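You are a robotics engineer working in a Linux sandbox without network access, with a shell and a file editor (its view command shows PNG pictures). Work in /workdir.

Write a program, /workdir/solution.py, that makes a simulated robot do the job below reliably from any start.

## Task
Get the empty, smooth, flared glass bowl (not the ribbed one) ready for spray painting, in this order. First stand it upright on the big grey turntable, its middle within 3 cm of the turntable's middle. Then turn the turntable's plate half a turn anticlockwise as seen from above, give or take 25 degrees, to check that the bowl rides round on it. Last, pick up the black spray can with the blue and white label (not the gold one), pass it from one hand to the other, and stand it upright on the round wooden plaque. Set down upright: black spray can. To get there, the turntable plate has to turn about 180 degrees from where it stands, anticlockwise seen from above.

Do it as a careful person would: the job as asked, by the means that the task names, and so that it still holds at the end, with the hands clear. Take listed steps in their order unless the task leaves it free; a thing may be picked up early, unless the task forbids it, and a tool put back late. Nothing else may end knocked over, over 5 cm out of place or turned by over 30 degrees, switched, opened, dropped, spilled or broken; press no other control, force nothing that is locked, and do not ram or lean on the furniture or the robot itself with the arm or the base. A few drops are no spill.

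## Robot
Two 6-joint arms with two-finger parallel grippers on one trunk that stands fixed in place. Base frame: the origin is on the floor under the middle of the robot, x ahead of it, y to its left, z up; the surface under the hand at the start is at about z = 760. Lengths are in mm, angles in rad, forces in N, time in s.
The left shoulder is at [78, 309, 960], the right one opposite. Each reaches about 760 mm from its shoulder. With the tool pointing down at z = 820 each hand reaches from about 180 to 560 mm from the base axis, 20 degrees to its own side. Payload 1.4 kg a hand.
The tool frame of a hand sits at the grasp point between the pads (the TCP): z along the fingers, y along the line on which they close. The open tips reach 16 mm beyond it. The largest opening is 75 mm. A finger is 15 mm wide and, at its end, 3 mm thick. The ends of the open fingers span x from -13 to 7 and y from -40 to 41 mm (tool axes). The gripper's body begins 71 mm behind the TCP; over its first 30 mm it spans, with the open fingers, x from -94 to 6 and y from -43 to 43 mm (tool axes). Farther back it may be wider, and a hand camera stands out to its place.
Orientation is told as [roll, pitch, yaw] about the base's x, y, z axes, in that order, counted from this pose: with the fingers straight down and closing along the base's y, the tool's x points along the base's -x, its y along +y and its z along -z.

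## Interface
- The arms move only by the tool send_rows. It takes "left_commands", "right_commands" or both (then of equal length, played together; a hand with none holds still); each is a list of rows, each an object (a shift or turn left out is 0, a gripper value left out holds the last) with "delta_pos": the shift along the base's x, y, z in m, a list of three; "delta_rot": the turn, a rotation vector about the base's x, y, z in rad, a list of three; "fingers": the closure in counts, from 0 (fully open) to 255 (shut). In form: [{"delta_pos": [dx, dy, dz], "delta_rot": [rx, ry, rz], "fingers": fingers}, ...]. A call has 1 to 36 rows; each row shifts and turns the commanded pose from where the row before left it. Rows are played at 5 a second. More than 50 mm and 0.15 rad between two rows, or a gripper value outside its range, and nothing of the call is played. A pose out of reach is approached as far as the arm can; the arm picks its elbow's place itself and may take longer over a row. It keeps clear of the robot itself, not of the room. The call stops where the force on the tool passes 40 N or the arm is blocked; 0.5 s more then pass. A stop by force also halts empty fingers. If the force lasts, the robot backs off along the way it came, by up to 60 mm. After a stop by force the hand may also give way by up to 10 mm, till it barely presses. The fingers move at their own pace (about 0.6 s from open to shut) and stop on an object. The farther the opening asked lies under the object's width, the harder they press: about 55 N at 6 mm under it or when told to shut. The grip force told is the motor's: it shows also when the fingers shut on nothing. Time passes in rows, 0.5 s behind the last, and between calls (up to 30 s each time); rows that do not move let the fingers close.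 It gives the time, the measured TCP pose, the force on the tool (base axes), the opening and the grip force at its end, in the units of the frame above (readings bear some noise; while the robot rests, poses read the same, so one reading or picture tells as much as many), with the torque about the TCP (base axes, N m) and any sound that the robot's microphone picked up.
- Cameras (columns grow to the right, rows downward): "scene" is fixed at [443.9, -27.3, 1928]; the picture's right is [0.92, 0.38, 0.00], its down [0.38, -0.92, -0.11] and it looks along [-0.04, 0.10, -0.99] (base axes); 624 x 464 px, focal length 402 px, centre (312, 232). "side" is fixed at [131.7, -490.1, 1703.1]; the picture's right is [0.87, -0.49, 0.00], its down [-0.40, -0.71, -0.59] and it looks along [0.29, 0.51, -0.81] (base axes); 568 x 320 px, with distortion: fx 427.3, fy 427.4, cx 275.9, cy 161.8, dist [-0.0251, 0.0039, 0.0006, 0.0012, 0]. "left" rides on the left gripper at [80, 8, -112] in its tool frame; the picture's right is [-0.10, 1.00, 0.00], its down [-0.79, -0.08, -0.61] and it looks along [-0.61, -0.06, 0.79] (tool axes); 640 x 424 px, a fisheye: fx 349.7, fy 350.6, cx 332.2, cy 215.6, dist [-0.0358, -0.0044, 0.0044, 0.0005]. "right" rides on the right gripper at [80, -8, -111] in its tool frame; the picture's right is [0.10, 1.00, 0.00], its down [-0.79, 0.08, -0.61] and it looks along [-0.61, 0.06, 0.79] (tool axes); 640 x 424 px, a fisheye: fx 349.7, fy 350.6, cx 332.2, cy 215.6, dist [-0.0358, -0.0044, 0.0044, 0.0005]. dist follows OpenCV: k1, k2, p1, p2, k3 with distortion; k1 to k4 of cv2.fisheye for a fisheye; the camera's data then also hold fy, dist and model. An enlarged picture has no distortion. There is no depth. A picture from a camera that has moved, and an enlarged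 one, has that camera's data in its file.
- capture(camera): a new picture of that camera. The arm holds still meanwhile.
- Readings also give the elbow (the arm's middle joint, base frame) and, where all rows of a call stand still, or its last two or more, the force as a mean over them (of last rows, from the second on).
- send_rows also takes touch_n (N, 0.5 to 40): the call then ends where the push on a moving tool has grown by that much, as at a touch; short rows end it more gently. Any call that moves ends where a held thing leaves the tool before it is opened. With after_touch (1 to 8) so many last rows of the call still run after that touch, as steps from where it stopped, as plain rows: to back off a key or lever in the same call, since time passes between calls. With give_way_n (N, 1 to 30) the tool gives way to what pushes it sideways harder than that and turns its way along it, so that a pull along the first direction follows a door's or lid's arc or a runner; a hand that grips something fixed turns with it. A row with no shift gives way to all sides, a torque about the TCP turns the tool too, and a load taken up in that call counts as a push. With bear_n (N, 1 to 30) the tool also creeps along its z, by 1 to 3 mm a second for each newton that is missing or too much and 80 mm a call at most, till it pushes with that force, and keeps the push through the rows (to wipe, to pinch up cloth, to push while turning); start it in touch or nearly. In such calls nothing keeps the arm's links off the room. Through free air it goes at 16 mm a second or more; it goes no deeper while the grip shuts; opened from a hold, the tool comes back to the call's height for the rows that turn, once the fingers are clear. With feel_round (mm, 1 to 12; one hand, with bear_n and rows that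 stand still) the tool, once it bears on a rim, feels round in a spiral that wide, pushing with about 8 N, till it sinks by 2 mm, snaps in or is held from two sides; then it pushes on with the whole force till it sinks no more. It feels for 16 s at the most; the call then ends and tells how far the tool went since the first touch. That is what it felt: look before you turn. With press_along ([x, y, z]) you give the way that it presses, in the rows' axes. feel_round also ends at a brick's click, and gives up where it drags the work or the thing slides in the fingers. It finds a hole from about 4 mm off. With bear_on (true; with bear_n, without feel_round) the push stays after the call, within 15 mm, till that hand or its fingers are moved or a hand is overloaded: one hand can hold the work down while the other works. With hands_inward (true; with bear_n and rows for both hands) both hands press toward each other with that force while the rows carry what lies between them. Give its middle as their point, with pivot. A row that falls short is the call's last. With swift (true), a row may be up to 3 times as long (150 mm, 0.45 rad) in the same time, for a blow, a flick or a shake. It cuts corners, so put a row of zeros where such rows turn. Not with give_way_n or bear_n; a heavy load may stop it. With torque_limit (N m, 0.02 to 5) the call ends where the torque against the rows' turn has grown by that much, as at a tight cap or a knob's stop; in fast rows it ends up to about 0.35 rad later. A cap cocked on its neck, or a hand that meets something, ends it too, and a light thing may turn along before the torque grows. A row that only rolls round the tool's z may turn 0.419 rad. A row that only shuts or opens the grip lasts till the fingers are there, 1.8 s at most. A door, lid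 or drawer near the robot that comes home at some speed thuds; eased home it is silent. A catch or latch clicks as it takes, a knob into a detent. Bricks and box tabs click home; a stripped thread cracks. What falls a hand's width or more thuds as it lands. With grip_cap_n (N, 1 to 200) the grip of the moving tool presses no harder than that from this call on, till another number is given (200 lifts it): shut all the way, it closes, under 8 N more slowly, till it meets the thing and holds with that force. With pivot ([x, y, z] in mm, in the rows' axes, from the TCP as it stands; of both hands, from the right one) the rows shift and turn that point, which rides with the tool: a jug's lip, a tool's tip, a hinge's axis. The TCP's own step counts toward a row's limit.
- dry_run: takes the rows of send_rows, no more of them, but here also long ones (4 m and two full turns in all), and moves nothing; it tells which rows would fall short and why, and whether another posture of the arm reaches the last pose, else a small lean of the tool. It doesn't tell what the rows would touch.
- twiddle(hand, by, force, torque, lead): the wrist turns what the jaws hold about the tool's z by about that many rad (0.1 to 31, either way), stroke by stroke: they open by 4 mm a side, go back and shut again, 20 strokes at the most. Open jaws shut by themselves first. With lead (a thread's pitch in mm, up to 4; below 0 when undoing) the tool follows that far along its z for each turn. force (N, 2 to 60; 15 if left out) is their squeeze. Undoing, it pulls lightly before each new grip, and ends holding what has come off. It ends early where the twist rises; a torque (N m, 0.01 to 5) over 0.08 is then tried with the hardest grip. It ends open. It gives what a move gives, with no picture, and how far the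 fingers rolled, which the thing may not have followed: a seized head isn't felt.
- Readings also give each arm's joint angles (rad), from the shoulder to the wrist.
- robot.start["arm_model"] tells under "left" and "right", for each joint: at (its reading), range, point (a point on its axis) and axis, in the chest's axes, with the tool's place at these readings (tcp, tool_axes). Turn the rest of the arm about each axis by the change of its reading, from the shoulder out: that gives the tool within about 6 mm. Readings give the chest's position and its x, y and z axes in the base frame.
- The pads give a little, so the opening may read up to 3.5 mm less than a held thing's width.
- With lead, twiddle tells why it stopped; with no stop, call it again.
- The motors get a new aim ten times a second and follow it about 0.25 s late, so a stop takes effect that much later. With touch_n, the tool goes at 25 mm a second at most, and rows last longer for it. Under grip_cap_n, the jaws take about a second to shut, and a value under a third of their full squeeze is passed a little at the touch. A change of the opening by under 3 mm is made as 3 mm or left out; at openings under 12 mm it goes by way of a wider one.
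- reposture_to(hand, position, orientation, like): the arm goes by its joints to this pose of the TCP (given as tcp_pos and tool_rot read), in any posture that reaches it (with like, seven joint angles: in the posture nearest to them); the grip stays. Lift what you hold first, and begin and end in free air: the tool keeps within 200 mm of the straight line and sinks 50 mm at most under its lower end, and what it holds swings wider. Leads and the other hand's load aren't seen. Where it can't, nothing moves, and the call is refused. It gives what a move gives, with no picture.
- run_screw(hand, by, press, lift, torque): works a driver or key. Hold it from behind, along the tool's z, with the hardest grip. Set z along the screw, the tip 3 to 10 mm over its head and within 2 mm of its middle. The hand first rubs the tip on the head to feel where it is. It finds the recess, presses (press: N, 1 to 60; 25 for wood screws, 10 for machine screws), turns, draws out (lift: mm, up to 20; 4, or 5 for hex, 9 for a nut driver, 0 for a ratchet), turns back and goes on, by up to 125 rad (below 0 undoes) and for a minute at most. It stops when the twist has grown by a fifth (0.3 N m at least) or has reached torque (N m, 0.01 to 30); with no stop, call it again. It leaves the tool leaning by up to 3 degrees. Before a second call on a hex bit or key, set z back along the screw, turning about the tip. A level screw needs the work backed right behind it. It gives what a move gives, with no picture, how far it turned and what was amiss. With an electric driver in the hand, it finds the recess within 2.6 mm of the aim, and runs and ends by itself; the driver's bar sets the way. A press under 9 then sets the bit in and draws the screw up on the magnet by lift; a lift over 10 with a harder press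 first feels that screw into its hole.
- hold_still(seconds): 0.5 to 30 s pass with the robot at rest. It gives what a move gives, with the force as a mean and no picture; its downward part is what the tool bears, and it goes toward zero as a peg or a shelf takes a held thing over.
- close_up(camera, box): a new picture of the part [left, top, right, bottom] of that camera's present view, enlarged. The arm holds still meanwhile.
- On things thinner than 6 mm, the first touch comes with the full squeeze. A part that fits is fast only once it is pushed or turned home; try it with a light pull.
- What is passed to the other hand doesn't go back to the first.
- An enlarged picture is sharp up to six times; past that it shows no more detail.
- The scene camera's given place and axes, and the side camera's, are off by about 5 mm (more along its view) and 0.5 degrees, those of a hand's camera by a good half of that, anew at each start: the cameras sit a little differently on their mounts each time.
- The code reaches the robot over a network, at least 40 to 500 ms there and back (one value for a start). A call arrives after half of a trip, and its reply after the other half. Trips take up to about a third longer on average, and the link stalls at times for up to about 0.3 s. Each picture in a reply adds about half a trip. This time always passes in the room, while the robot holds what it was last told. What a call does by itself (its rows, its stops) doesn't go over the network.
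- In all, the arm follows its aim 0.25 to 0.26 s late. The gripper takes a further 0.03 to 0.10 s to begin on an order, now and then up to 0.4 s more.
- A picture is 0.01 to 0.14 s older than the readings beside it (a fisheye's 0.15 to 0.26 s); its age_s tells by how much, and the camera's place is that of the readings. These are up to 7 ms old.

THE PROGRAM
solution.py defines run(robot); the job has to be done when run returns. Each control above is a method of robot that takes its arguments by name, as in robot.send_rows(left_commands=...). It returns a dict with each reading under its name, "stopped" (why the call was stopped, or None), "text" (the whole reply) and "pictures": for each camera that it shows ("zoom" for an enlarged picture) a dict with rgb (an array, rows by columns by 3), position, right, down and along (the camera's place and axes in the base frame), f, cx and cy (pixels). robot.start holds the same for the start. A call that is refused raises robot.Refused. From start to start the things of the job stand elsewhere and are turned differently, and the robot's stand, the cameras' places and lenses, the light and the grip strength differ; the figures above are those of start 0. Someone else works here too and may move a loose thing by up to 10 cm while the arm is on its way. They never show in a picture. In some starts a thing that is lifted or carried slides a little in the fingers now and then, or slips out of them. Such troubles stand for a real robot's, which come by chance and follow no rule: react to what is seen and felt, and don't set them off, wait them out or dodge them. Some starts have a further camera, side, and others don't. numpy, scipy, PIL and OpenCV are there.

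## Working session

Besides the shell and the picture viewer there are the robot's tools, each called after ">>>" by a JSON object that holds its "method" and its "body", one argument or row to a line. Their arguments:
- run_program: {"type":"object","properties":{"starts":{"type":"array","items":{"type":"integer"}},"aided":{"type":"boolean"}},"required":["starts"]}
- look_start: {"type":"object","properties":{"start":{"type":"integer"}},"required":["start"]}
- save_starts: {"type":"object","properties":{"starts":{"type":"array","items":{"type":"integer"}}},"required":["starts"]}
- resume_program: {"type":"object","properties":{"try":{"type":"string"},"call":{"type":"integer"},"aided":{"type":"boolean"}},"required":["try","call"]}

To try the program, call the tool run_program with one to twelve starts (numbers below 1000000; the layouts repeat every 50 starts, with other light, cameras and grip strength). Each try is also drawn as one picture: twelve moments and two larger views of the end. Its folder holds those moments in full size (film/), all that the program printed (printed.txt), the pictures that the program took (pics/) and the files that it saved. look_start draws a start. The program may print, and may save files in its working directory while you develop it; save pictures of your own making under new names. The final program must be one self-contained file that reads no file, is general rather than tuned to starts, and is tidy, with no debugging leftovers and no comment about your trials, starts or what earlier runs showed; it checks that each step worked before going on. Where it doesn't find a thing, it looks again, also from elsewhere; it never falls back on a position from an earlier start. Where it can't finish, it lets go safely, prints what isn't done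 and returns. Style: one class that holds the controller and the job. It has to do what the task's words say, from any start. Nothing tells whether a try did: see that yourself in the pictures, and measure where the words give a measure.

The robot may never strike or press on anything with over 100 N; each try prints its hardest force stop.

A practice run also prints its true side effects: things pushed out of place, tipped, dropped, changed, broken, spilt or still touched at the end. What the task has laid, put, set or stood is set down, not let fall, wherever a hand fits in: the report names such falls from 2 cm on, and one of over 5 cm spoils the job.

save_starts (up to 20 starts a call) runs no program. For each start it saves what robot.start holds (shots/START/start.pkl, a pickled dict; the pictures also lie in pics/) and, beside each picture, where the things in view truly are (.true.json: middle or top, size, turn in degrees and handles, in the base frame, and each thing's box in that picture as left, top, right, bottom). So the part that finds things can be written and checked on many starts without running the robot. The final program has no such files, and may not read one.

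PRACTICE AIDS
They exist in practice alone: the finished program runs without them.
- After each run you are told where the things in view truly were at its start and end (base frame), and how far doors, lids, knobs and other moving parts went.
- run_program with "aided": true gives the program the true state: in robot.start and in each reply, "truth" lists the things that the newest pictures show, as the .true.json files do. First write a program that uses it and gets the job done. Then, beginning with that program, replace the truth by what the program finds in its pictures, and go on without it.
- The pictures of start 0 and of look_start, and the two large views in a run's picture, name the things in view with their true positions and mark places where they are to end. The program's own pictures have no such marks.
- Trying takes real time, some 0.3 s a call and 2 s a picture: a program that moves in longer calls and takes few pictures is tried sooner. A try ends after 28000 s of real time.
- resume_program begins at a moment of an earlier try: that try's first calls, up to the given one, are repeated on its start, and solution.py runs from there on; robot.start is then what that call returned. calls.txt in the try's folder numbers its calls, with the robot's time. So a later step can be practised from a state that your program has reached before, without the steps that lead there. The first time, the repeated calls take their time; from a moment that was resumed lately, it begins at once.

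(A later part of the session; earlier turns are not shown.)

>>> {"method": "run_program", "body": {
  "starts": [31,32,33,34,36,37,50,51,52,53,54,56],
  "aided": true
}}

```text
start 31: the program ran to its end; ended at 342 s after 194 calls; force stops 0; side effects: none; picture: runs/018_start31/film.png
truly, at the start (base frame, mm): flared bowl middle [674.0, 7.0, 807.0], turned 91.0 degrees; turntable top [628.0, -242.0, 786.0], turned -90.0 degrees; turntable plate middle [628.0, -242.0, 782.0], turned to 0.0 degrees (shut 0.0, open 360.0); black spray paint can middle [392.0, 184.0, 873.0], turned 80.0 degrees; round wooden plaque middle [436.0, -210.0, 766.0], turned 178.0 degrees; black can trigger middle [387.0, 154.0, 960.0], turned to -0.0 degrees (shut 0.0, open 17.0); ribbed bowl middle [638.0, 302.0, 804.0], turned -90.0 degrees; bag of wooden balls middle [646.0, 322.0, 776.0], its own corners [[580.0, 280.0, 774.0], [643.0, 245.0, 770.0], [707.0, 353.0, 802.0], [643.0, 389.0, 805.0]], 86% lying open
truly, at the end (base frame, mm): flared bowl middle [629.0, -242.0, 833.0], turned -93.0 degrees; turntable top [628.0, -242.0, 786.0], turned 85.0 degrees; turntable plate middle [628.0, -242.0, 782.0], turned to 175.5 degrees (shut 0.0, open 360.0); black spray paint can middle [432.0, -206.0, 885.0], turned 60.0 degrees; round wooden plaque middle [436.0, -210.0, 766.0], turned 178.0 degrees
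truly, parts that move: turntable plate turns from 0 (shut) to 360 (open) degrees: 0 at the start, -2.3 to 175.5 on the way, 175.5 at the end; black can trigger turns from 0 (shut) to 17 (open) degrees: -0 at the start, -0 to -0 on the way, -0 at the end; wire stand turns from 0 (shut) to 60 (open) degrees: -0 at the start, -0 to -0 on the way, -0 at the end; glue gun trigger turns from 0 (shut) to 18 (open) degrees: -0 at the start, -0 to -0 on the way, -0 at the end; loaded glue stick slides from 0 (shut) to 100 (open) mm: 30 at the start, 30 to 30 on the way, 30 at the end; outlet switch turns from -14 (shut) to 14 (open) degrees: 14 at the start, 14 to 14 on the way, 14 at the end
Done.

start 32: the program ran to its end; ended at 369 s after 174 calls; force stops 0; side effects: none; picture: runs/018_start32/film.png
truly, at the start (base frame, mm): flared bowl middle [587.0, 84.0, 807.0], turned 169.0 degrees; turntable top [578.0, -192.0, 786.0], turned -90.0 degrees; turntable plate middle [578.0, -192.0, 782.0], turned to 0.0 degrees (shut 0.0, open 360.0); black spray paint can middle [278.0, 133.0, 873.0], turned 133.0 degrees; round wooden plaque middle [393.0, -218.0, 766.0], turned 69.0 degrees; black can trigger middle [299.0, 110.0, 960.0], turned to -0.0 degrees (shut 0.0, open 17.0); ribbed bowl middle [588.0, 352.0, 804.0], turned -90.0 degrees; bag of wooden balls middle [596.0, 372.0, 776.0], its own corners [[530.0, 330.0, 774.0], [593.0, 295.0, 770.0], [657.0, 403.0, 802.0], [593.0, 439.0, 805.0]], 86% lying open
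truly, at the end (base frame, mm): flared bowl middle [576.0, -191.0, 833.0], turned -11.0 degrees; turntable top [578.0, -192.0, 786.0], turned 92.0 degrees; turntable plate middle [578.0, -192.0, 782.0], turned to 182.0 degrees (shut 0.0, open 360.0); black spray paint can middle [396.0, -212.0, 885.0], turned 81.0 degrees; round wooden plaque middle [393.0, -218.0, 766.0], turned 69.0 degrees; black can trigger middle [391.0, -242.0, 972.0], turned to -0.0 degrees (shut 0.0, open 17.0)
truly, parts that move: turntable plate turns from 0 (shut) to 360 (open) degrees: 0 at the start, -2.3 to 182.9 on the way, 182 at the end; black can trigger turns from 0 (shut) to 17 (open) degrees: -0 at the start, -0 to -0 on the way, -0 at the end; outlet switch turns from -14 (shut) to 14 (open) degrees: 14 at the start, 14 to 14 on the way, 14 at the end; loaded glue stick slides from 0 (shut) to 100 (open) mm: 30 at the start, 30 to 30 on the way, 30 at the end; wire stand turns from 0 (shut) to 60 (open) degrees: -0 at the start, -0 to -0 on the way, -0 at the end; glue gun trigger turns from 0 (shut) to 18 (open) degrees: -0 at the start, -0 to -0 on the way, -0 at the end
Done.

start 33: the program ran to its end; ended at 469 s after 243 calls; force stops 0; side effects: none; picture: runs/018_start33/film.png
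truly, at the start (base frame, mm): flared bowl middle [666.0, 174.0, 807.0], turned 91.0 degrees; turntable top [628.0, -142.0, 786.0], turned -90.0 degrees; turntable plate middle [628.0, -142.0, 782.0], turned to 0.0 degrees (shut 0.0, open 360.0); black spray paint can middle [332.0, 148.0, 873.0], turned -180.0 degrees; round wooden plaque middle [345.0, -5.0, 766.0], turned 62.0 degrees; black can trigger middle [363.0, 148.0, 960.0], turned to -0.0 degrees (shut 0.0, open 17.0); ribbed bowl middle [638.0, 402.0, 804.0], turned -90.0 degrees; bag of wooden balls middle [646.0, 423.0, 776.0], its own corners [[580.0, 380.0, 774.0], [643.0, 345.0, 770.0], [707.0, 453.0, 802.0], [643.0, 489.0, 805.0]], 86% lying open
truly, at the end (base frame, mm): flared bowl middle [628.0, -145.0, 833.0], turned -120.0 degrees; turntable top [628.0, -142.0, 786.0], turned 91.0 degrees; turntable plate middle [628.0, -142.0, 782.0], turned to 181.0 degrees (shut 0.0, open 360.0); black spray paint can middle [339.0, 3.0, 885.0], turned 150.0 degrees; round wooden plaque middle [345.0, -5.0, 766.0], turned 62.0 degrees
truly, parts that move: turntable plate turns from 0 (shut) to 360 (open) degrees: 0 at the start, -0.8 to 181 on the way, 181 at the end; black can trigger turns from 0 (shut) to 17 (open) degrees: -0 at the start, -0 to -0 on the way, -0 at the end; wire stand turns from 0 (shut) to 60 (open) degrees: -0 at the start, -0 to -0 on the way, -0 at the end; glue gun trigger turns from 0 (shut) to 18 (open) degrees: -0 at the start, -0 to -0 on the way, -0 at the end; loaded glue stick slides from 0 (shut) to 100 (open) mm: 30 at the start, 30 to 30 on the way, 30 at the end; outlet switch turns from -14 (shut) to 14 (open) degrees: 14 at the start, 14 to 14 on the way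, 14 at the end
Setback: the can is not where it was seen.
Done.

start 34: the program ran to its end; ended at 382 s after 189 calls; force stops 0; side effects: none; picture: runs/018_start34/film.png
truly, at the start (base frame, mm): flared bowl middle [616.0, 67.0, 807.0], turned -19.0 degrees; turntable top [628.0, -192.0, 786.0], turned -90.0 degrees; turntable plate middle [628.0, -192.0, 782.0], turned to 0.0 degrees (shut 0.0, open 360.0); black spray paint can middle [456.0, 245.0, 873.0], turned 106.0 degrees; round wooden plaque middle [355.0, -108.0, 766.0], turned 41.0 degrees; black can trigger middle [464.0, 215.0, 960.0], turned to -0.0 degrees (shut 0.0, open 17.0); ribbed bowl middle [638.0, 352.0, 804.0], turned -90.0 degrees
truly, at the end (base frame, mm): flared bowl middle [638.0, -192.0, 833.0], turned 162.0 degrees; turntable top [628.0, -192.0, 786.0], turned 91.0 degrees; turntable plate middle [628.0, -192.0, 782.0], turned to 181.2 degrees (shut 0.0, open 360.0); black spray paint can middle [356.0, -106.0, 885.0], turned 60.0 degrees; round wooden plaque middle [355.0, -108.0, 766.0], turned 41.0 degrees
truly, parts that move: turntable plate turns from 0 (shut) to 360 (open) degrees: 0 at the start, -0.4 to 181.2 on the way, 181.2 at the end; black can trigger turns from 0 (shut) to 17 (open) degrees: -0 at the start, -0 to -0 on the way, -0 at the end; outlet switch turns from -14 (shut) to 14 (open) degrees: 14 at the start, 14 to 14 on the way, 14 at the end; wire stand turns from 0 (shut) to 60 (open) degrees: -0 at the start, -0 to -0 on the way, -0 at the end; glue gun trigger turns from 0 (shut) to 18 (open) degrees: -0 at the start, -0 to -0 on the way, -0 at the end; loaded glue stick slides from 0 (shut) to 100 (open)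 mm: 30 at the start, 30 to 30 on the way, 30 at the end
Done.

start 36: the program ran to its end; ended at 1036 s after 372 calls; force stops 0; side effects: black paint tipped; plaque was pushed out of place; picture: runs/018_start36/film.png
truly, at the start (base frame, mm): flared bowl middle [687.0, -21.0, 807.0], turned -147.0 degrees; turntable top [556.0, -191.0, 786.0], turned -135.0 degrees; turntable plate middle [556.0, -191.0, 782.0], turned to 0.0 degrees (shut 0.0, open 360.0); black spray paint can middle [515.0, 226.0, 873.0], turned 156.0 degrees; round wooden plaque middle [408.0, 33.0, 766.0], turned -108.0 degrees; black can trigger middle [543.0, 214.0, 960.0], turned to -0.0 degrees (shut 0.0, open 17.0); sanding block middle [255.0, -375.0, 775.0], turned -60.0 degrees; outlet switch middle [397.0, -412.0, 798.0], turned to 14.0 degrees (shut -14.0, open 14.0); art brush middle [233.0, -445.0, 764.0], turned -47.0 degrees; glue gun plug middle [453.0, -467.0, 801.0], turned -135.0 degrees; art brush middle [209.0, -470.0, 764.0], turned -43.0 degrees
truly, at the end (base frame, mm): flared bowl middle [565.0, -189.0, 833.0], turned 35.0 degrees; turntable top [556.0, -191.0, 786.0], turned 46.0 degrees; turntable plate middle [556.0, -191.0, 782.0], turned to 181.1 degrees (shut 0.0, open 360.0); black spray paint can middle [431.0, 54.0, 793.0], turned 80.0 degrees; round wooden plaque middle [422.0, -37.0, 766.0], turned -84.0 degrees; brush pot middle [226.0, -594.0, 809.0], turned -135.0 degrees; art brush middle [209.0, -470.0, 764.0], turned -43.0 degrees; art brush middle [233.0, -445.0, 764.0], turned -47.0 degrees; desk fan vanes middle [466.0, -685.0, 1025.0], turned to 0.0 degrees (shut 0.0, open 180.0); sanding block middle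 [255.0, -375.0, 775.0], turned -60.0 degrees; lid middle [149.0, -926.0, 979.0], turned -125.0 degrees; outlet switch middle [397.0, -412.0, 798.0], turned to 14.0 degrees (shut -14.0, open 14.0); wood stain tin middle [149.0, -926.0, 918.0], turned -125.0 degrees; desk fan middle [459.0, -726.0, 959.0], turned 170.0 degrees; glue gun plug middle [453.0, -467.0, 801.0], turned -135.0 degrees
truly, parts that move: turntable plate turns from 0 (shut) to 360 (open) degrees: 0 at the start, -3.2 to 181.3 on the way, 181.1 at the end; black can trigger turns from 0 (shut) to 17 (open) degrees: -0 at the start, -0 to -0 on the way, -0 at the end; outlet switch turns from -14 (shut) to 14 (open) degrees: 14 at the start, 14 to 14 on the way, 14 at the end; desk fan vanes turns from 0 (shut) to 180 (open) degrees: 0 at the start, 0 to 0 on the way, 0 at the end; loaded glue stick slides from 0 (shut) to 100 (open) mm: 30 at the start, 30 to 30 on the way, 30 at the end; desk fan speed dial turns from 0 (shut) to 120 (open) degrees: 0 at the start, 0 to 0 on the way, 0 at the end; wire stand turns from 0 (shut) to 60 (open) degrees: -0 at the start, -0 to -0 on the way, -0 at the end; glue gun trigger turns from 0 (shut) to 18 (open) degrees: -0 at the start, -0 to -0 on the way, -0 at the end
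Setback: the right arm is held back.
Setback: the right arm is held back.
Setback: the right arm is held back.
Setback: nothing bears the can here.
Setback: nothing bears the can here.
Setback: the can is nowhere to be seen.
Setback: the can is nowhere to be seen.
Setback: the can is nowhere to be seen.
Setback: the can is nowhere to be seen.
Not done: the can is not passed over and stood on the plaque.

start 37: the program ran to its end; ended at 356 s after 193 calls; force stops 0; side effects: none; picture: runs/018_start37/film.png
truly, at the start (base frame, mm): flared bowl middle [640.0, 144.0, 807.0], turned 171.0 degrees; turntable top [628.0, -142.0, 786.0], turned -90.0 degrees; turntable plate middle [628.0, -142.0, 782.0], turned to 0.0 degrees (shut 0.0, open 360.0); black spray paint can middle [362.0, 114.0, 873.0], turned 41.0 degrees; round wooden plaque middle [452.0, -159.0, 766.0], turned 95.0 degrees; black can trigger middle [339.0, 94.0, 960.0], turned to -0.0 degrees (shut 0.0, open 17.0); ribbed bowl middle [638.0, 402.0, 804.0], turned -90.0 degrees; bag of wooden balls middle [646.0, 422.0, 776.0], its own corners [[580.0, 380.0, 774.0], [643.0, 345.0, 770.0], [707.0, 453.0, 802.0], [643.0, 489.0, 805.0]], 86% lying open
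truly, at the end (base frame, mm): flared bowl middle [626.0, -142.0, 833.0], turned 5.0 degrees; turntable top [628.0, -142.0, 786.0], turned 90.0 degrees; turntable plate middle [628.0, -142.0, 782.0], turned to 179.9 degrees (shut 0.0, open 360.0); black spray paint can middle [446.0, -161.0, 886.0], turned 45.0 degrees; round wooden plaque middle [452.0, -159.0, 766.0], turned 95.0 degrees
truly, parts that move: turntable plate turns from 0 (shut) to 360 (open) degrees: 0 at the start, 0 to 181.4 on the way, 179.9 at the end; black can trigger turns from 0 (shut) to 17 (open) degrees: -0 at the start, -0 to -0 on the way, -0 at the end; outlet switch turns from -14 (shut) to 14 (open) degrees: 14 at the start, 14 to 14 on the way, 14 at the end; loaded glue stick slides from 0 (shut) to 100 (open) mm: 30 at the start, 30 to 30 on the way, 30 at the end; wire stand turns from 0 (shut) to 60 (open) degrees: -0 at the start, -0 to -0 on the way, -0 at the end; glue gun trigger turns from 0 (shut) to 18 (open) degrees: -0 at the start, -0 to -0 on the way, -0 at the end
Done.

start 50: the program ran to its end; ended at 346 s after 190 calls; force stops 0; side effects: none; picture: runs/018_start50/film.png
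truly, at the start (base frame, mm): flared bowl middle [665.0, 94.0, 807.0], turned 68.0 degrees; turntable top [678.0, -192.0, 786.0], turned -90.0 degrees; turntable plate middle [678.0, -192.0, 782.0], turned to 0.0 degrees (shut 0.0, open 360.0); black spray paint can middle [328.0, 215.0, 873.0], turned -43.0 degrees; round wooden plaque middle [455.0, -229.0, 766.0], turned 119.0 degrees; black can trigger middle [306.0, 236.0, 960.0], turned to -0.0 degrees (shut 0.0, open 17.0); painting turntable middle [678.0, -192.0, 768.0], turned -90.0 degrees
truly, at the end (base frame, mm): flared bowl middle [672.0, -187.0, 833.0], turned -116.0 degrees; turntable top [678.0, -192.0, 786.0], turned 91.0 degrees; turntable plate middle [678.0, -192.0, 782.0], turned to 181.0 degrees (shut 0.0, open 360.0); black spray paint can middle [462.0, -239.0, 885.0], turned -134.0 degrees; round wooden plaque middle [455.0, -229.0, 766.0], turned 119.0 degrees
truly, parts that move: turntable plate turns from 0 (shut) to 360 (open) degrees: 0 at the start, 0 to 182.8 on the way, 181 at the end; black can trigger turns from 0 (shut) to 17 (open) degrees: -0 at the start, -0 to -0 on the way, -0 at the end; outlet switch turns from -14 (shut) to 14 (open) degrees: 14 at the start, 14 to 14 on the way, 14 at the end; wire stand turns from 0 (shut) to 60 (open) degrees: -0 at the start, -0 to -0 on the way, -0 at the end; loaded glue stick slides from 0 (shut) to 100 (open) mm: 30 at the start, 30 to 30 on the way, 30 at the end; glue gun trigger turns from 0 (shut) to 18 (open) degrees: -0 at the start, -0 to -0 on the way, -0 at the end
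Done.

start 51: the program ran to its end; ended at 347 s after 190 calls; force stops 0; side effects: none; picture: runs/018_start51/film.png
truly, at the start (base frame, mm): flared bowl middle [670.0, 80.0, 807.0], turned -98.0 degrees; turntable top [678.0, -192.0, 786.0], turned -90.0 degrees; turntable plate middle [678.0, -192.0, 782.0], turned to 0.0 degrees (shut 0.0, open 360.0); black spray paint can middle [367.0, 219.0, 873.0], turned 99.0 degrees; round wooden plaque middle [482.0, -140.0, 766.0], turned -123.0 degrees; black can trigger middle [372.0, 189.0, 960.0], turned to -0.0 degrees (shut 0.0, open 17.0)
truly, at the end (base frame, mm): flared bowl middle [676.0, -187.0, 833.0], turned 82.0 degrees; turntable top [678.0, -192.0, 786.0], turned 90.0 degrees; turntable plate middle [678.0, -192.0, 782.0], turned to 180.1 degrees (shut 0.0, open 360.0); black spray paint can middle [482.0, -140.0, 885.0], turned 73.0 degrees; round wooden plaque middle [482.0, -140.0, 766.0], turned -123.0 degrees
truly, parts that move: turntable plate turns from 0 (shut) to 360 (open) degrees: 0 at the start, 0 to 180.1 on the way, 180.1 at the end; black can trigger turns from 0 (shut) to 17 (open) degrees: -0 at the start, -0 to -0 on the way, -0 at the end; outlet switch turns from -14 (shut) to 14 (open) degrees: 14 at the start, 14 to 14 on the way, 14 at the end; loaded glue stick slides from 0 (shut) to 100 (open) mm: 30 at the start, 30 to 30 on the way, 30 at the end; desk fan speed dial turns from 0 (shut) to 120 (open) degrees: 0 at the start, 0 to 0 on the way, 0 at the end; glue gun trigger turns from 0 (shut) to 18 (open) degrees: -0 at the start, -0 to -0 on the way, -0 at the end; wire stand turns from 0 (shut) to 60 (open) degrees: -0 at the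 start, -0 to -0 on the way, -0 at the end
Done.

start 52: the program ran to its end; ended at 320 s after 171 calls; force stops 0; side effects: none; picture: runs/018_start52/film.png
truly, at the start (base frame, mm): flared bowl middle [613.0, 127.0, 807.0], turned -82.0 degrees; turntable top [578.0, -142.0, 786.0], turned -90.0 degrees; turntable plate middle [578.0, -142.0, 782.0], turned to 0.0 degrees (shut 0.0, open 360.0); black spray paint can middle [411.0, 218.0, 873.0], turned 124.0 degrees; round wooden plaque middle [395.0, 69.0, 766.0], turned -3.0 degrees; black can trigger middle [428.0, 193.0, 960.0], turned to -0.0 degrees (shut 0.0, open 17.0); ribbed bowl middle [588.0, 402.0, 804.0], turned -90.0 degrees
truly, at the end (base frame, mm): flared bowl middle [571.0, -140.0, 833.0], turned 90.0 degrees; turntable top [578.0, -142.0, 786.0], turned 83.0 degrees; turntable plate middle [578.0, -142.0, 782.0], turned to 173.0 degrees (shut 0.0, open 360.0); black spray paint can middle [392.0, 58.0, 886.0], turned 104.0 degrees; round wooden plaque middle [395.0, 69.0, 766.0], turned -3.0 degrees
truly, parts that move: turntable plate turns from 0 (shut) to 360 (open) degrees: 0 at the start, -0.8 to 173.7 on the way, 173 at the end; black can trigger turns from 0 (shut) to 17 (open) degrees: -0 at the start, -0 to -0 on the way, -0 at the end; wire stand turns from 0 (shut) to 60 (open) degrees: -0 at the start, -0 to -0 on the way, -0 at the end; glue gun trigger turns from 0 (shut) to 18 (open) degrees: -0 at the start, -0 to -0 on the way, -0 at the end; loaded glue stick slides from 0 (shut) to 100 (open) mm: 30 at the start, 30 to 30 on the way, 30 at the end; outlet switch turns from -14 (shut) to 14 (open) degrees: 14 at the start, 14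 to 14 on the way, 14 at the end
Done.

start 53: the program ran to its end; ended at 342 s after 172 calls; force stops 0; side effects: none; picture: runs/018_start53/film.png
truly, at the start (base frame, mm): flared bowl middle [577.0, 38.0, 807.0], turned -113.0 degrees; turntable top [578.0, -242.0, 786.0], turned -90.0 degrees; turntable plate middle [578.0, -242.0, 782.0], turned to 0.0 degrees (shut 0.0, open 360.0); black spray paint can middle [367.0, 41.0, 873.0], turned -95.0 degrees; round wooden plaque middle [295.0, -181.0, 766.0], turned -33.0 degrees; black can trigger middle [370.0, 72.0, 960.0], turned to -0.0 degrees (shut 0.0, open 17.0); ribbed bowl middle [588.0, 302.0, 804.0], turned -90.0 degrees; bag of wooden balls middle [596.0, 322.0, 776.0], its own corners [[530.0, 280.0, 774.0], [593.0, 245.0, 770.0], [657.0, 353.0, 802.0], [593.0, 389.0, 805.0]], 86% lying open
truly, at the end (base frame, mm): flared bowl middle [583.0, -234.0, 833.0], turned 49.0 degrees; turntable top [578.0, -242.0, 786.0], turned 87.0 degrees; turntable plate middle [578.0, -242.0, 782.0], turned to 177.5 degrees (shut 0.0, open 360.0); black spray paint can middle [295.0, -171.0, 885.0], turned -90.0 degrees; round wooden plaque middle [296.0, -180.0, 766.0], turned -33.0 degrees
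truly, parts that move: turntable plate turns from 0 (shut) to 360 (open) degrees: 0 at the start, -0.3 to 178.6 on the way, 177.5 at the end; black can trigger turns from 0 (shut) to 17 (open) degrees: -0 at the start, -0 to -0 on the way, -0 at the end; outlet switch turns from -14 (shut) to 14 (open) degrees: 14 at the start, 14 to 14 on the way, 14 at the end; wire stand turns from 0 (shut) to 60 (open) degrees: -0 at the start, -0 to -0 on the way, -0 at the end; glue gun trigger turns from 0 (shut) to 18 (open) degrees: -0 at the start, -0 to -0 on the way, -0 at the end; loaded glue stick slides from 0 (shut) to 100 (open) mm: 30 at the start, 30 to 30 on the way, 30 at the end
Done.

start 54: the program ran to its end; ended at 484 s after 219 calls; force stops 0; side effects: none; picture: runs/018_start54/film.png
truly, at the start (base frame, mm): flared bowl middle [544.0, -306.0, 807.0], turned -145.0 degrees; turntable top [344.0, -544.0, 786.0], turned -135.0 degrees; turntable plate middle [344.0, -544.0, 782.0], turned to 0.0 degrees (shut 0.0, open 360.0); black spray paint can middle [313.0, -96.0, 873.0], turned 40.0 degrees; round wooden plaque middle [173.0, -243.0, 766.0], turned 158.0 degrees; black can trigger middle [289.0, -116.0, 960.0], turned to -0.0 degrees (shut 0.0, open 17.0); painting turntable middle [344.0, -544.0, 768.0], turned -135.0 degrees
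truly, at the end (base frame, mm): flared bowl middle [343.0, -548.0, 833.0], turned 25.0 degrees; turntable top [344.0, -544.0, 786.0], turned 35.0 degrees; turntable plate middle [344.0, -544.0, 782.0], turned to 170.3 degrees (shut 0.0, open 360.0); black spray paint can middle [198.0, -244.0, 885.0], turned 74.0 degrees; round wooden plaque middle [173.0, -243.0, 766.0], turned 158.0 degrees; outlet switch middle [185.0, -765.0, 798.0], turned to 14.0 degrees (shut -14.0, open 14.0); sanding block middle [43.0, -728.0, 775.0], turned -60.0 degrees; glue gun plug middle [241.0, -820.0, 801.0], turned -135.0 degrees
truly, parts that move: turntable plate turns from 0 (shut) to 360 (open) degrees: 0 at the start, 0 to 170.3 on the way, 170.3 at the end; black can trigger turns from 0 (shut) to 17 (open) degrees: -0 at the start, -0 to -0 on the way, -0 at the end; outlet switch turns from -14 (shut) to 14 (open) degrees: 14 at the start, 14 to 14 on the way, 14 at the end; wire stand turns from 0 (shut) to 60 (open) degrees: -0 at the start, -0 to -0 on the way, -0 at the end; glue gun trigger turns from 0 (shut) to 18 (open) degrees: -0 at the start, -0 to -0 on the way, -0 at the end; loaded glue stick slides from 0 (shut) to 100 (open) mm: 30 at the start, 30 to 30 on the way, 30 at the end
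Setback: the can is nowhere to be seen.
Done.

start 56: the program ran to its end; ended at 420 s after 243 calls; force stops 0; side effects: none; picture: runs/018_start56/film.png
truly, at the start (base frame, mm): flared bowl middle [724.0, 125.0, 807.0], turned 177.0 degrees; turntable top [678.0, -192.0, 786.0], turned -90.0 degrees; turntable plate middle [678.0, -192.0, 782.0], turned to 0.0 degrees (shut 0.0, open 360.0); black spray paint can middle [356.0, 223.0, 873.0], turned 86.0 degrees; round wooden plaque middle [399.0, -9.0, 766.0], turned -14.0 degrees; black can trigger middle [354.0, 192.0, 960.0], turned to -0.0 degrees (shut 0.0, open 17.0)
truly, at the end (base frame, mm): flared bowl middle [680.0, -190.0, 833.0], turned 1.0 degrees; turntable top [678.0, -192.0, 786.0], turned 90.0 degrees; turntable plate middle [678.0, -192.0, 782.0], turned to 180.5 degrees (shut 0.0, open 360.0); black spray paint can middle [394.0, -23.0, 885.0], turned 74.0 degrees; round wooden plaque middle [399.0, -9.0, 766.0], turned -14.0 degrees
truly, parts that move: turntable plate turns from 0 (shut) to 360 (open) degrees: 0 at the start, -2.5 to 180.5 on the way, 180.5 at the end; black can trigger turns from 0 (shut) to 17 (open) degrees: -0 at the start, -0 to -0 on the way, -0 at the end; wire stand turns from 0 (shut) to 60 (open) degrees: -0 at the start, -0 to -0 on the way, -0 at the end; glue gun trigger turns from 0 (shut) to 18 (open) degrees: -0 at the start, -0 to -0 on the way, -0 at the end; loaded glue stick slides from 0 (shut) to 100 (open) mm: 30 at the start, 30 to 30 on the way, 30 at the end; outlet switch turns from -14 (shut) to 14 (open) degrees: 14 at the start, 14 to 14 on the way, 14 at the end
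Done.
```

```bash
cd /workdir/runs; sed -n '/MOVE_CAN/,$p' 018_start36/log.txt | sed '/nowhere/q' | grep -v 'INSPECT [pb]l*[ao][tw]' | tail -n +14 | cut -c1-165 | head -75
```

```text
#143 t339 LOAD left can sup 0.88 change [ 0.1 -0.5  0.1] [-0.2 -0.1 -0.2] | vs true [-0.7  8.5  1. ] tilt 0.3/0 z788.0 dyaw -0
#143 t339 BRING left [480. 175. 760.]z[ 0.  0. 10.]
#144 t343   l 10r  at [ 484.  166. 1005.] miss [ 1.7  0.4 -2.3] [0.2 0.  0.1] B5.5/5.2 F [ 5. -1. -3.] w 37.4  
#146 t344 LOAD left can sup 0.88 change [-2.5  2.2  0.4] [ 0.6  0.7 -0.8] | vs true [-1.1  7.1  1.7] tilt 0.9/0 z786.0 dyaw -2
#146 t344 TAKE right can [ -6.1  -3.5 125. ]z[-8.7 -5.  -0. ]
#147 t348   r 5r f0 at [ 145. -533. 1105.] moved [-0.3  0.7  0.5] [ 0.1 -0.2  0. ] B0.0/-0.2 F [ 2. -1.  1.] w 74.9  
#148 t355   r 30r  at [525. -40. 942.] miss [-1.3  2.  -0.1] [ 0.1  0.1 -0. ] B0.0/0.8 F [3. 3. 1.] w 74.9  
#149 t360   r 20r  at [435. 170. 909.] moved [-89.7 210.5 -32.5] [ 57.8 -23.6  -9.6] B0.0/0.8 F [-2. -4.  1.] w 74.9  
#151 t361 SIGHT right can sup 0.72 change [-0.4 -1.4 -3.7] [-1.1  0.2  0.1] err [-10.2   7.5   0.9] [ 0.3 -0.5 -0.2] | vs true [-1.1  8.1  1.7] tilt 0.9/0 z786.0 dya
#152 t363   r 1r  at [437. 171. 913.] miss [-0.6  1.   0.4] [ 0.6 -0.1 -0. ] B0.0/0.8 F [-1.  0.  2.] w 74.9  
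#153 t366   r 9r  at [462. 169. 915.] miss [ 0.6 -1.1  2.2] [ 0.1 -0.1 -0.3] B0.0/-0.1 F [-4. -5.  2.] w 74.9  
#155 t367 SIGHT right can sup 0.78 change [1.1 0.1 1.3] [-0.1  0.3 -0.2] err [-9.1  7.5  2.3] [ 0.2 -0.3 -0.4] | vs true [-1.1  8.1  1.7] tilt 0.9/0 z786.0 dyaw -2
#156 t369   r 1r  at [460. 171. 912.] miss [0.4 1.4 0.7] [-0.1  0.2  0.2] B0.0/1.1 F [1. 1. 1.] w 74.9  
#157 t372   r 10r  at [494. 171. 910.] miss [-2.   1.3 -0.6] [ 0.1 -0.2  0.3] B0.0/-0.4 F [-3. -5.  2.] w 74.9  
#159 t374 SIGHT right can sup 0.89 REJECTED change [ 0.1  0.  -0. ] [ 0.  -0.  -0.1] err [-8.9  7.5  2.7] [ 0.2 -0.4 -0.4] | vs true [-0.1  8.1  1.7] tilt 0.9/0 z786
#160 t377   r 5r f255 at [495. 170. 909.] moved [ 0.9 -0.4 -0.5] [-0.1  0.2 -0.2] B0.0/0.5 F [-4. -5.  1.] w 64.7  
#161 t379   l 5r  at [ 483.  166. 1005.] miss [-0.3  0.2 -0.6] [0. 0. 0.] B2.8/2.4 F [ 4. -1. -0.] w 37.4  
#162 t381   r 5r  at [496. 170. 911.] miss [ 0.8 -0.4  1.8] [ 0.2 -0.1 -0.2] B5.5/6.0 F [-0. -3. -2.] w 64.7  
#163 t383   l 5r  at [ 483.  166. 1005.] miss [-0.3 -0.3 -0.3] [ 0.1  0.1 -0.1] B0.0/-0.5 F [ 3. -0. -1.] w 37.4  
#164 t385   l 5r f0 at [ 483.  166. 1005.] moved [0.  0.1 0.1] [-0.  -0.   0.1] B0.0/-0.4 F [ 1.  0. -1.] w 74.5  
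#165 t387   l 5r  at [ 483.  166. 1005.] miss [ 0.  -0.1  0.1] [-0.1 -0.1  0. ] B0.0/-0.7 F [ 1. -0. -1.] w 74.5  
#166 t390   l 12r  at [ 456.  181. 1053.] miss [-0.7  0.6 -3.8] [ 0.1  0.5 -0. ] B0.0/-0.6 F [-1. -1. -2.] w 74.5  
#167 t396   l 23r  at [ 140.  529. 1113.] miss [-0.4 -0.   0.9] [0.2 0.1 0.1] B0.0/-0.5 F [ 2. -1. -1.] w 74.5  
#169 t397 LOAD right can sup 0.98 change [-1.5  1.5  0.2] [ 0.1  0.9 -0.1] | vs true [0.3 8.  3.9] tilt 1.6/1 z785.0 dyaw -2
#169 t397 DELIVER right plaque
#171 t397 INSPECT plaque sup 0.69 at [406.2  40.7 760. ] | vs true [-1.8  7.7  0. ] tilt 0.0/0 z760.0
#171 t397 BRING right [406.2  40.7 772. ]z[ 0.  0. 10.]
#172 t404   r 16r  at [423.  30. 916.] miss [-0.3  0.2 -5.6] [-0.7  0.4 -0.3] B5.5/6.3 F [ 2.  5. -8.] w 64.7  
#174 t405 SIGHT right plaque sup 0.00 REJECTED change [-0.  -0.  -0.2] [-0. -0. -0.] err [-8.3  9.1  4.1] [ 0.8 -0.7 -0.4] | vs true [-1.8  7.7  0. ] tilt 0.0/0 z760
#176 t405 INSPECT plaque sup 0.70 at [406.9  40.3 760. ] | vs true [-1.1  7.3  0. ] tilt 0.0/0 z760.0
#176 t405 SET_DOWN right 
#178 t408 LOAD right can sup 0.60 change [-13.2   1.3 -16.8] [ 1.6 10.8  0.2] | vs true [  8.6   8.  -18.8] tilt 12.7/1 z795.0 dyaw -2
#179 t413   r 13r  at [409.  46. 896.] miss [  1.7  10.9 -27.5] [-14.8   7.    1.8] B5.5/4.3 F [-0.  0.  4.] w 64.7  
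#179 t413 SAY Setback: the right arm is held back.
#180 t415   r 5r  at [409.  46. 896.] miss [ 0.3 -0.1 -0.1] [0. 0. 0.] B5.5/4.3 F [ 0. -2.  5.] w 64.7  
#182 t416 LOAD right can sup 0.46 change [-4.4 -2.1 -3.4] [-0.8  2.4  0.8] | vs true [  8.1   4.8 -23.4] tilt 18.2/18 z767.0 dyaw -3
#183 t420   r 17r  at [406.  50. 893.] miss [ 14.6  40.7 -12.8] [-18.8   8.3   3.9] B5.5/1.6 F [ 6.  6. 17.] w 64.7  {'right hand out of reach, approached as far as 
#183 t420 SAY Setback: the right arm is held back.
#184 t422   r 7r  at [405.  50. 892.] miss [-1.2  0.4 -0.3] [-0.2  0.   0.3] B5.5/1.7 F [ 6.  7. 15.] w 64.7  
#186 t424 LOAD right can sup 0.47 change [  2.2  -3.1 -14.5] [ 0.9 -2.7  0.5] | vs true [  4.   -1.  -39.1] tilt 19.2/20 z767.0 dyaw -3
#187 t429   r 17r  at [392.  23. 892.] miss [  2.7  20.5 -23.7] [-11.2   7.7   2.4] B5.5/2.0 F [ 6.  8. 14.] w 64.7  
#187 t429 SAY Setback: the right arm is held back.
#188 t431   r 7r  at [392.  23. 892.] miss [-0.2 -0.1  0.1] [0. 0. 0.] B5.5/2.0 F [ 5.  7. 15.] w 64.7  
#190 t432 LOAD right can sup 0.40 change [23.1  4.7 -5.5] [ 2.2 -6.2  2.9] | vs true [ 12.6   2.3 -44.8] tilt 9.4/16 z769.0 dyaw 0
#191 t436   r 11r  at [367.  -3. 891.] miss [-0.6  5.2 -7.8] [-4.8  3.6  0.1] B5.5/1.9 F [ 3.  6. 16.] w 64.7  
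#192 t440   r 11r  at [366.  -2. 891.] miss [-1.7  6.  -7.9] [-5.8  3.4  0.8] B5.5/1.7 F [ 1.  4. 18.] w 64.7  
#193 t443   r 12r  at [366.  -3. 891.] miss [-1.7  5.5 -8.4] [-5.9  3.5  0.6] B5.5/1.6 F [ 2.  6. 22.] w 64.7  
#193 t443 BRING right [530.   0. 760.]z[ 0.  0. 10.]
#194 t449   r 22r  at [551.  18. 956.] miss [ 5.  10.6  4.3] [ 1.3 -1.7 -1.8] B5.5/1.5 F [-5. -5. -3.] w 64.7  
#194 t449 SET_DOWN right 
#196 t450 LOAD right can sup 0.33 change [ 7.2  5.9 -2.5] [ 3.7  0.1 -0.7] | vs true [ 16.   -2.1 -43.7] tilt 4.5/22 z828.0 dyaw 1
#197 t454   r 10r  at [527.  11. 951.] miss [ 5.1  7.4 15.3] [ 1.6 -1.8 -0.9] B5.5/2.7 F [ 0. -1. -3.] w 64.7  
#198 t456   r 8r  at [521.   3. 934.] miss [-1.1 -0.1 -1.7] [-0.2 -0.1 -0.8] B5.5/1.5 F [ 1.  2. -4.] w 64.7  
#199 t459   r 9r  at [521.   3. 925.] miss [-0.6 -0.   0.9] [0.1 0.1 0.1] B5.5/3.1 F [-2. -3. -2.] w 64.7  
#199 t459 LET_GO right
#200 t461   r 5r  at [517.  -2. 902.] miss [ -3.5  -4.9 -22.9] [-3.2  2.6 -0.6] B-0.5/-1.2 F [ 1.  0. -2.] w 64.7  
#201 t464   r 7r  at [512.  -4. 888.] miss [ -5.   -2.6 -14.4] [-2.4  2.1 -0.1] B-0.5/-3.6 F [-2. -3. -3.] w 64.7  
#202 t468   r 16r  at [522.   4. 921.] miss [  1.3   0.8 -16.3] [-1.4  1.3 -0.8] B3.3/0.9 F [-2. -0. -6.] w 64.7  
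#202 t468 SAY Setback: nothing bears the can here.
#203 t470   r 5r  at [523.   6. 930.] miss [1.4 2.1 8.7] [ 1.3 -0.9  0.1] B5.5/2.9 F [-1. -0. -8.] w 64.7  
#205 t471 LOAD right can sup 0.33 change [ 5.3 -3.5 -1.2] [-1.  -1.3  0.7] | vs true [ 20.   -3.2 -44.5] tilt 1.5/26 z801.0 dyaw 2
#205 t471 BRING right [530.   0. 760.]z[ 0.  0. 10.]
#206 t473   r 2r  at [521.  10. 964.] miss [3.  4.  8.9] [ 2.  -1.2 -0.7] B5.5/3.0 F [ 5.  8. -9.] w 64.7  
#206 t473 SET_DOWN right 
#207 t474   r 1r  at [520.  11. 963.] moved [-0.6  0.3 -1.5] [-0.3  0.3  0.2] B5.5/3.5 F [ 3.  4. -8.] w 64.7  
#208 t474 LOAD right can sup 0.31 change [ 9.9 -6.9  4.6] [-2.8 -4.  -0.9] | vs true [ 23.3  -1.5 -39.3] tilt 6.3/26 z833.0 dyaw 2
#209 t478   r 9r  at [521.   9. 942.] miss [-0.8  7.7  7.1] [ 0.7 -1.3 -0.5] B5.5/1.0 F [-1.  1. -6.] w 64.7  
#210 t480   r 2r  at [522.   1. 938.] miss [ 0.5 -0.2  2.5] [ 0.8 -0.2 -0.8] B5.5/2.6 F [ 3.  4. -7.] w 64.7  
#211 t482   r 10r  at [522.   2. 932.] miss [-0.4  0.5  8.7] [ 0.7 -0.8  0.2] B5.5/2.1 F [-1. -1. -1.] w 64.7  
#211 t482 LET_GO right
#212 t485   r 7r  at [515.  -4. 906.] miss [ -6.6  -6.1 -26.3] [-4.   4.   0.2] B-0.5/3.5 F [-3. -2. -4.] w 64.7  
#213 t487   r 5r  at [510.  -9. 884.] miss [ -4.7  -4.4 -21.6] [-3.4  3.2  0.8] B-0.5/1.8 F [-1. -0. -2.] w 64.7  
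#214 t492   r 18r  at [526.   5. 938.] miss [ 4.5  3.5 -5.8] [-0.7 -0.  -0.2] B5.0/3.0 F [ 1.  3. -9.] w 64.7  
#214 t492 SAY Setback: nothing bears the can here.
#215 t494   r 5r  at [526.   6. 940.] miss [0.3 1.  1.8] [ 0.5 -0.3 -0.1] B5.5/3.6 F [ 0.  1. -8.] w 64.7  
```

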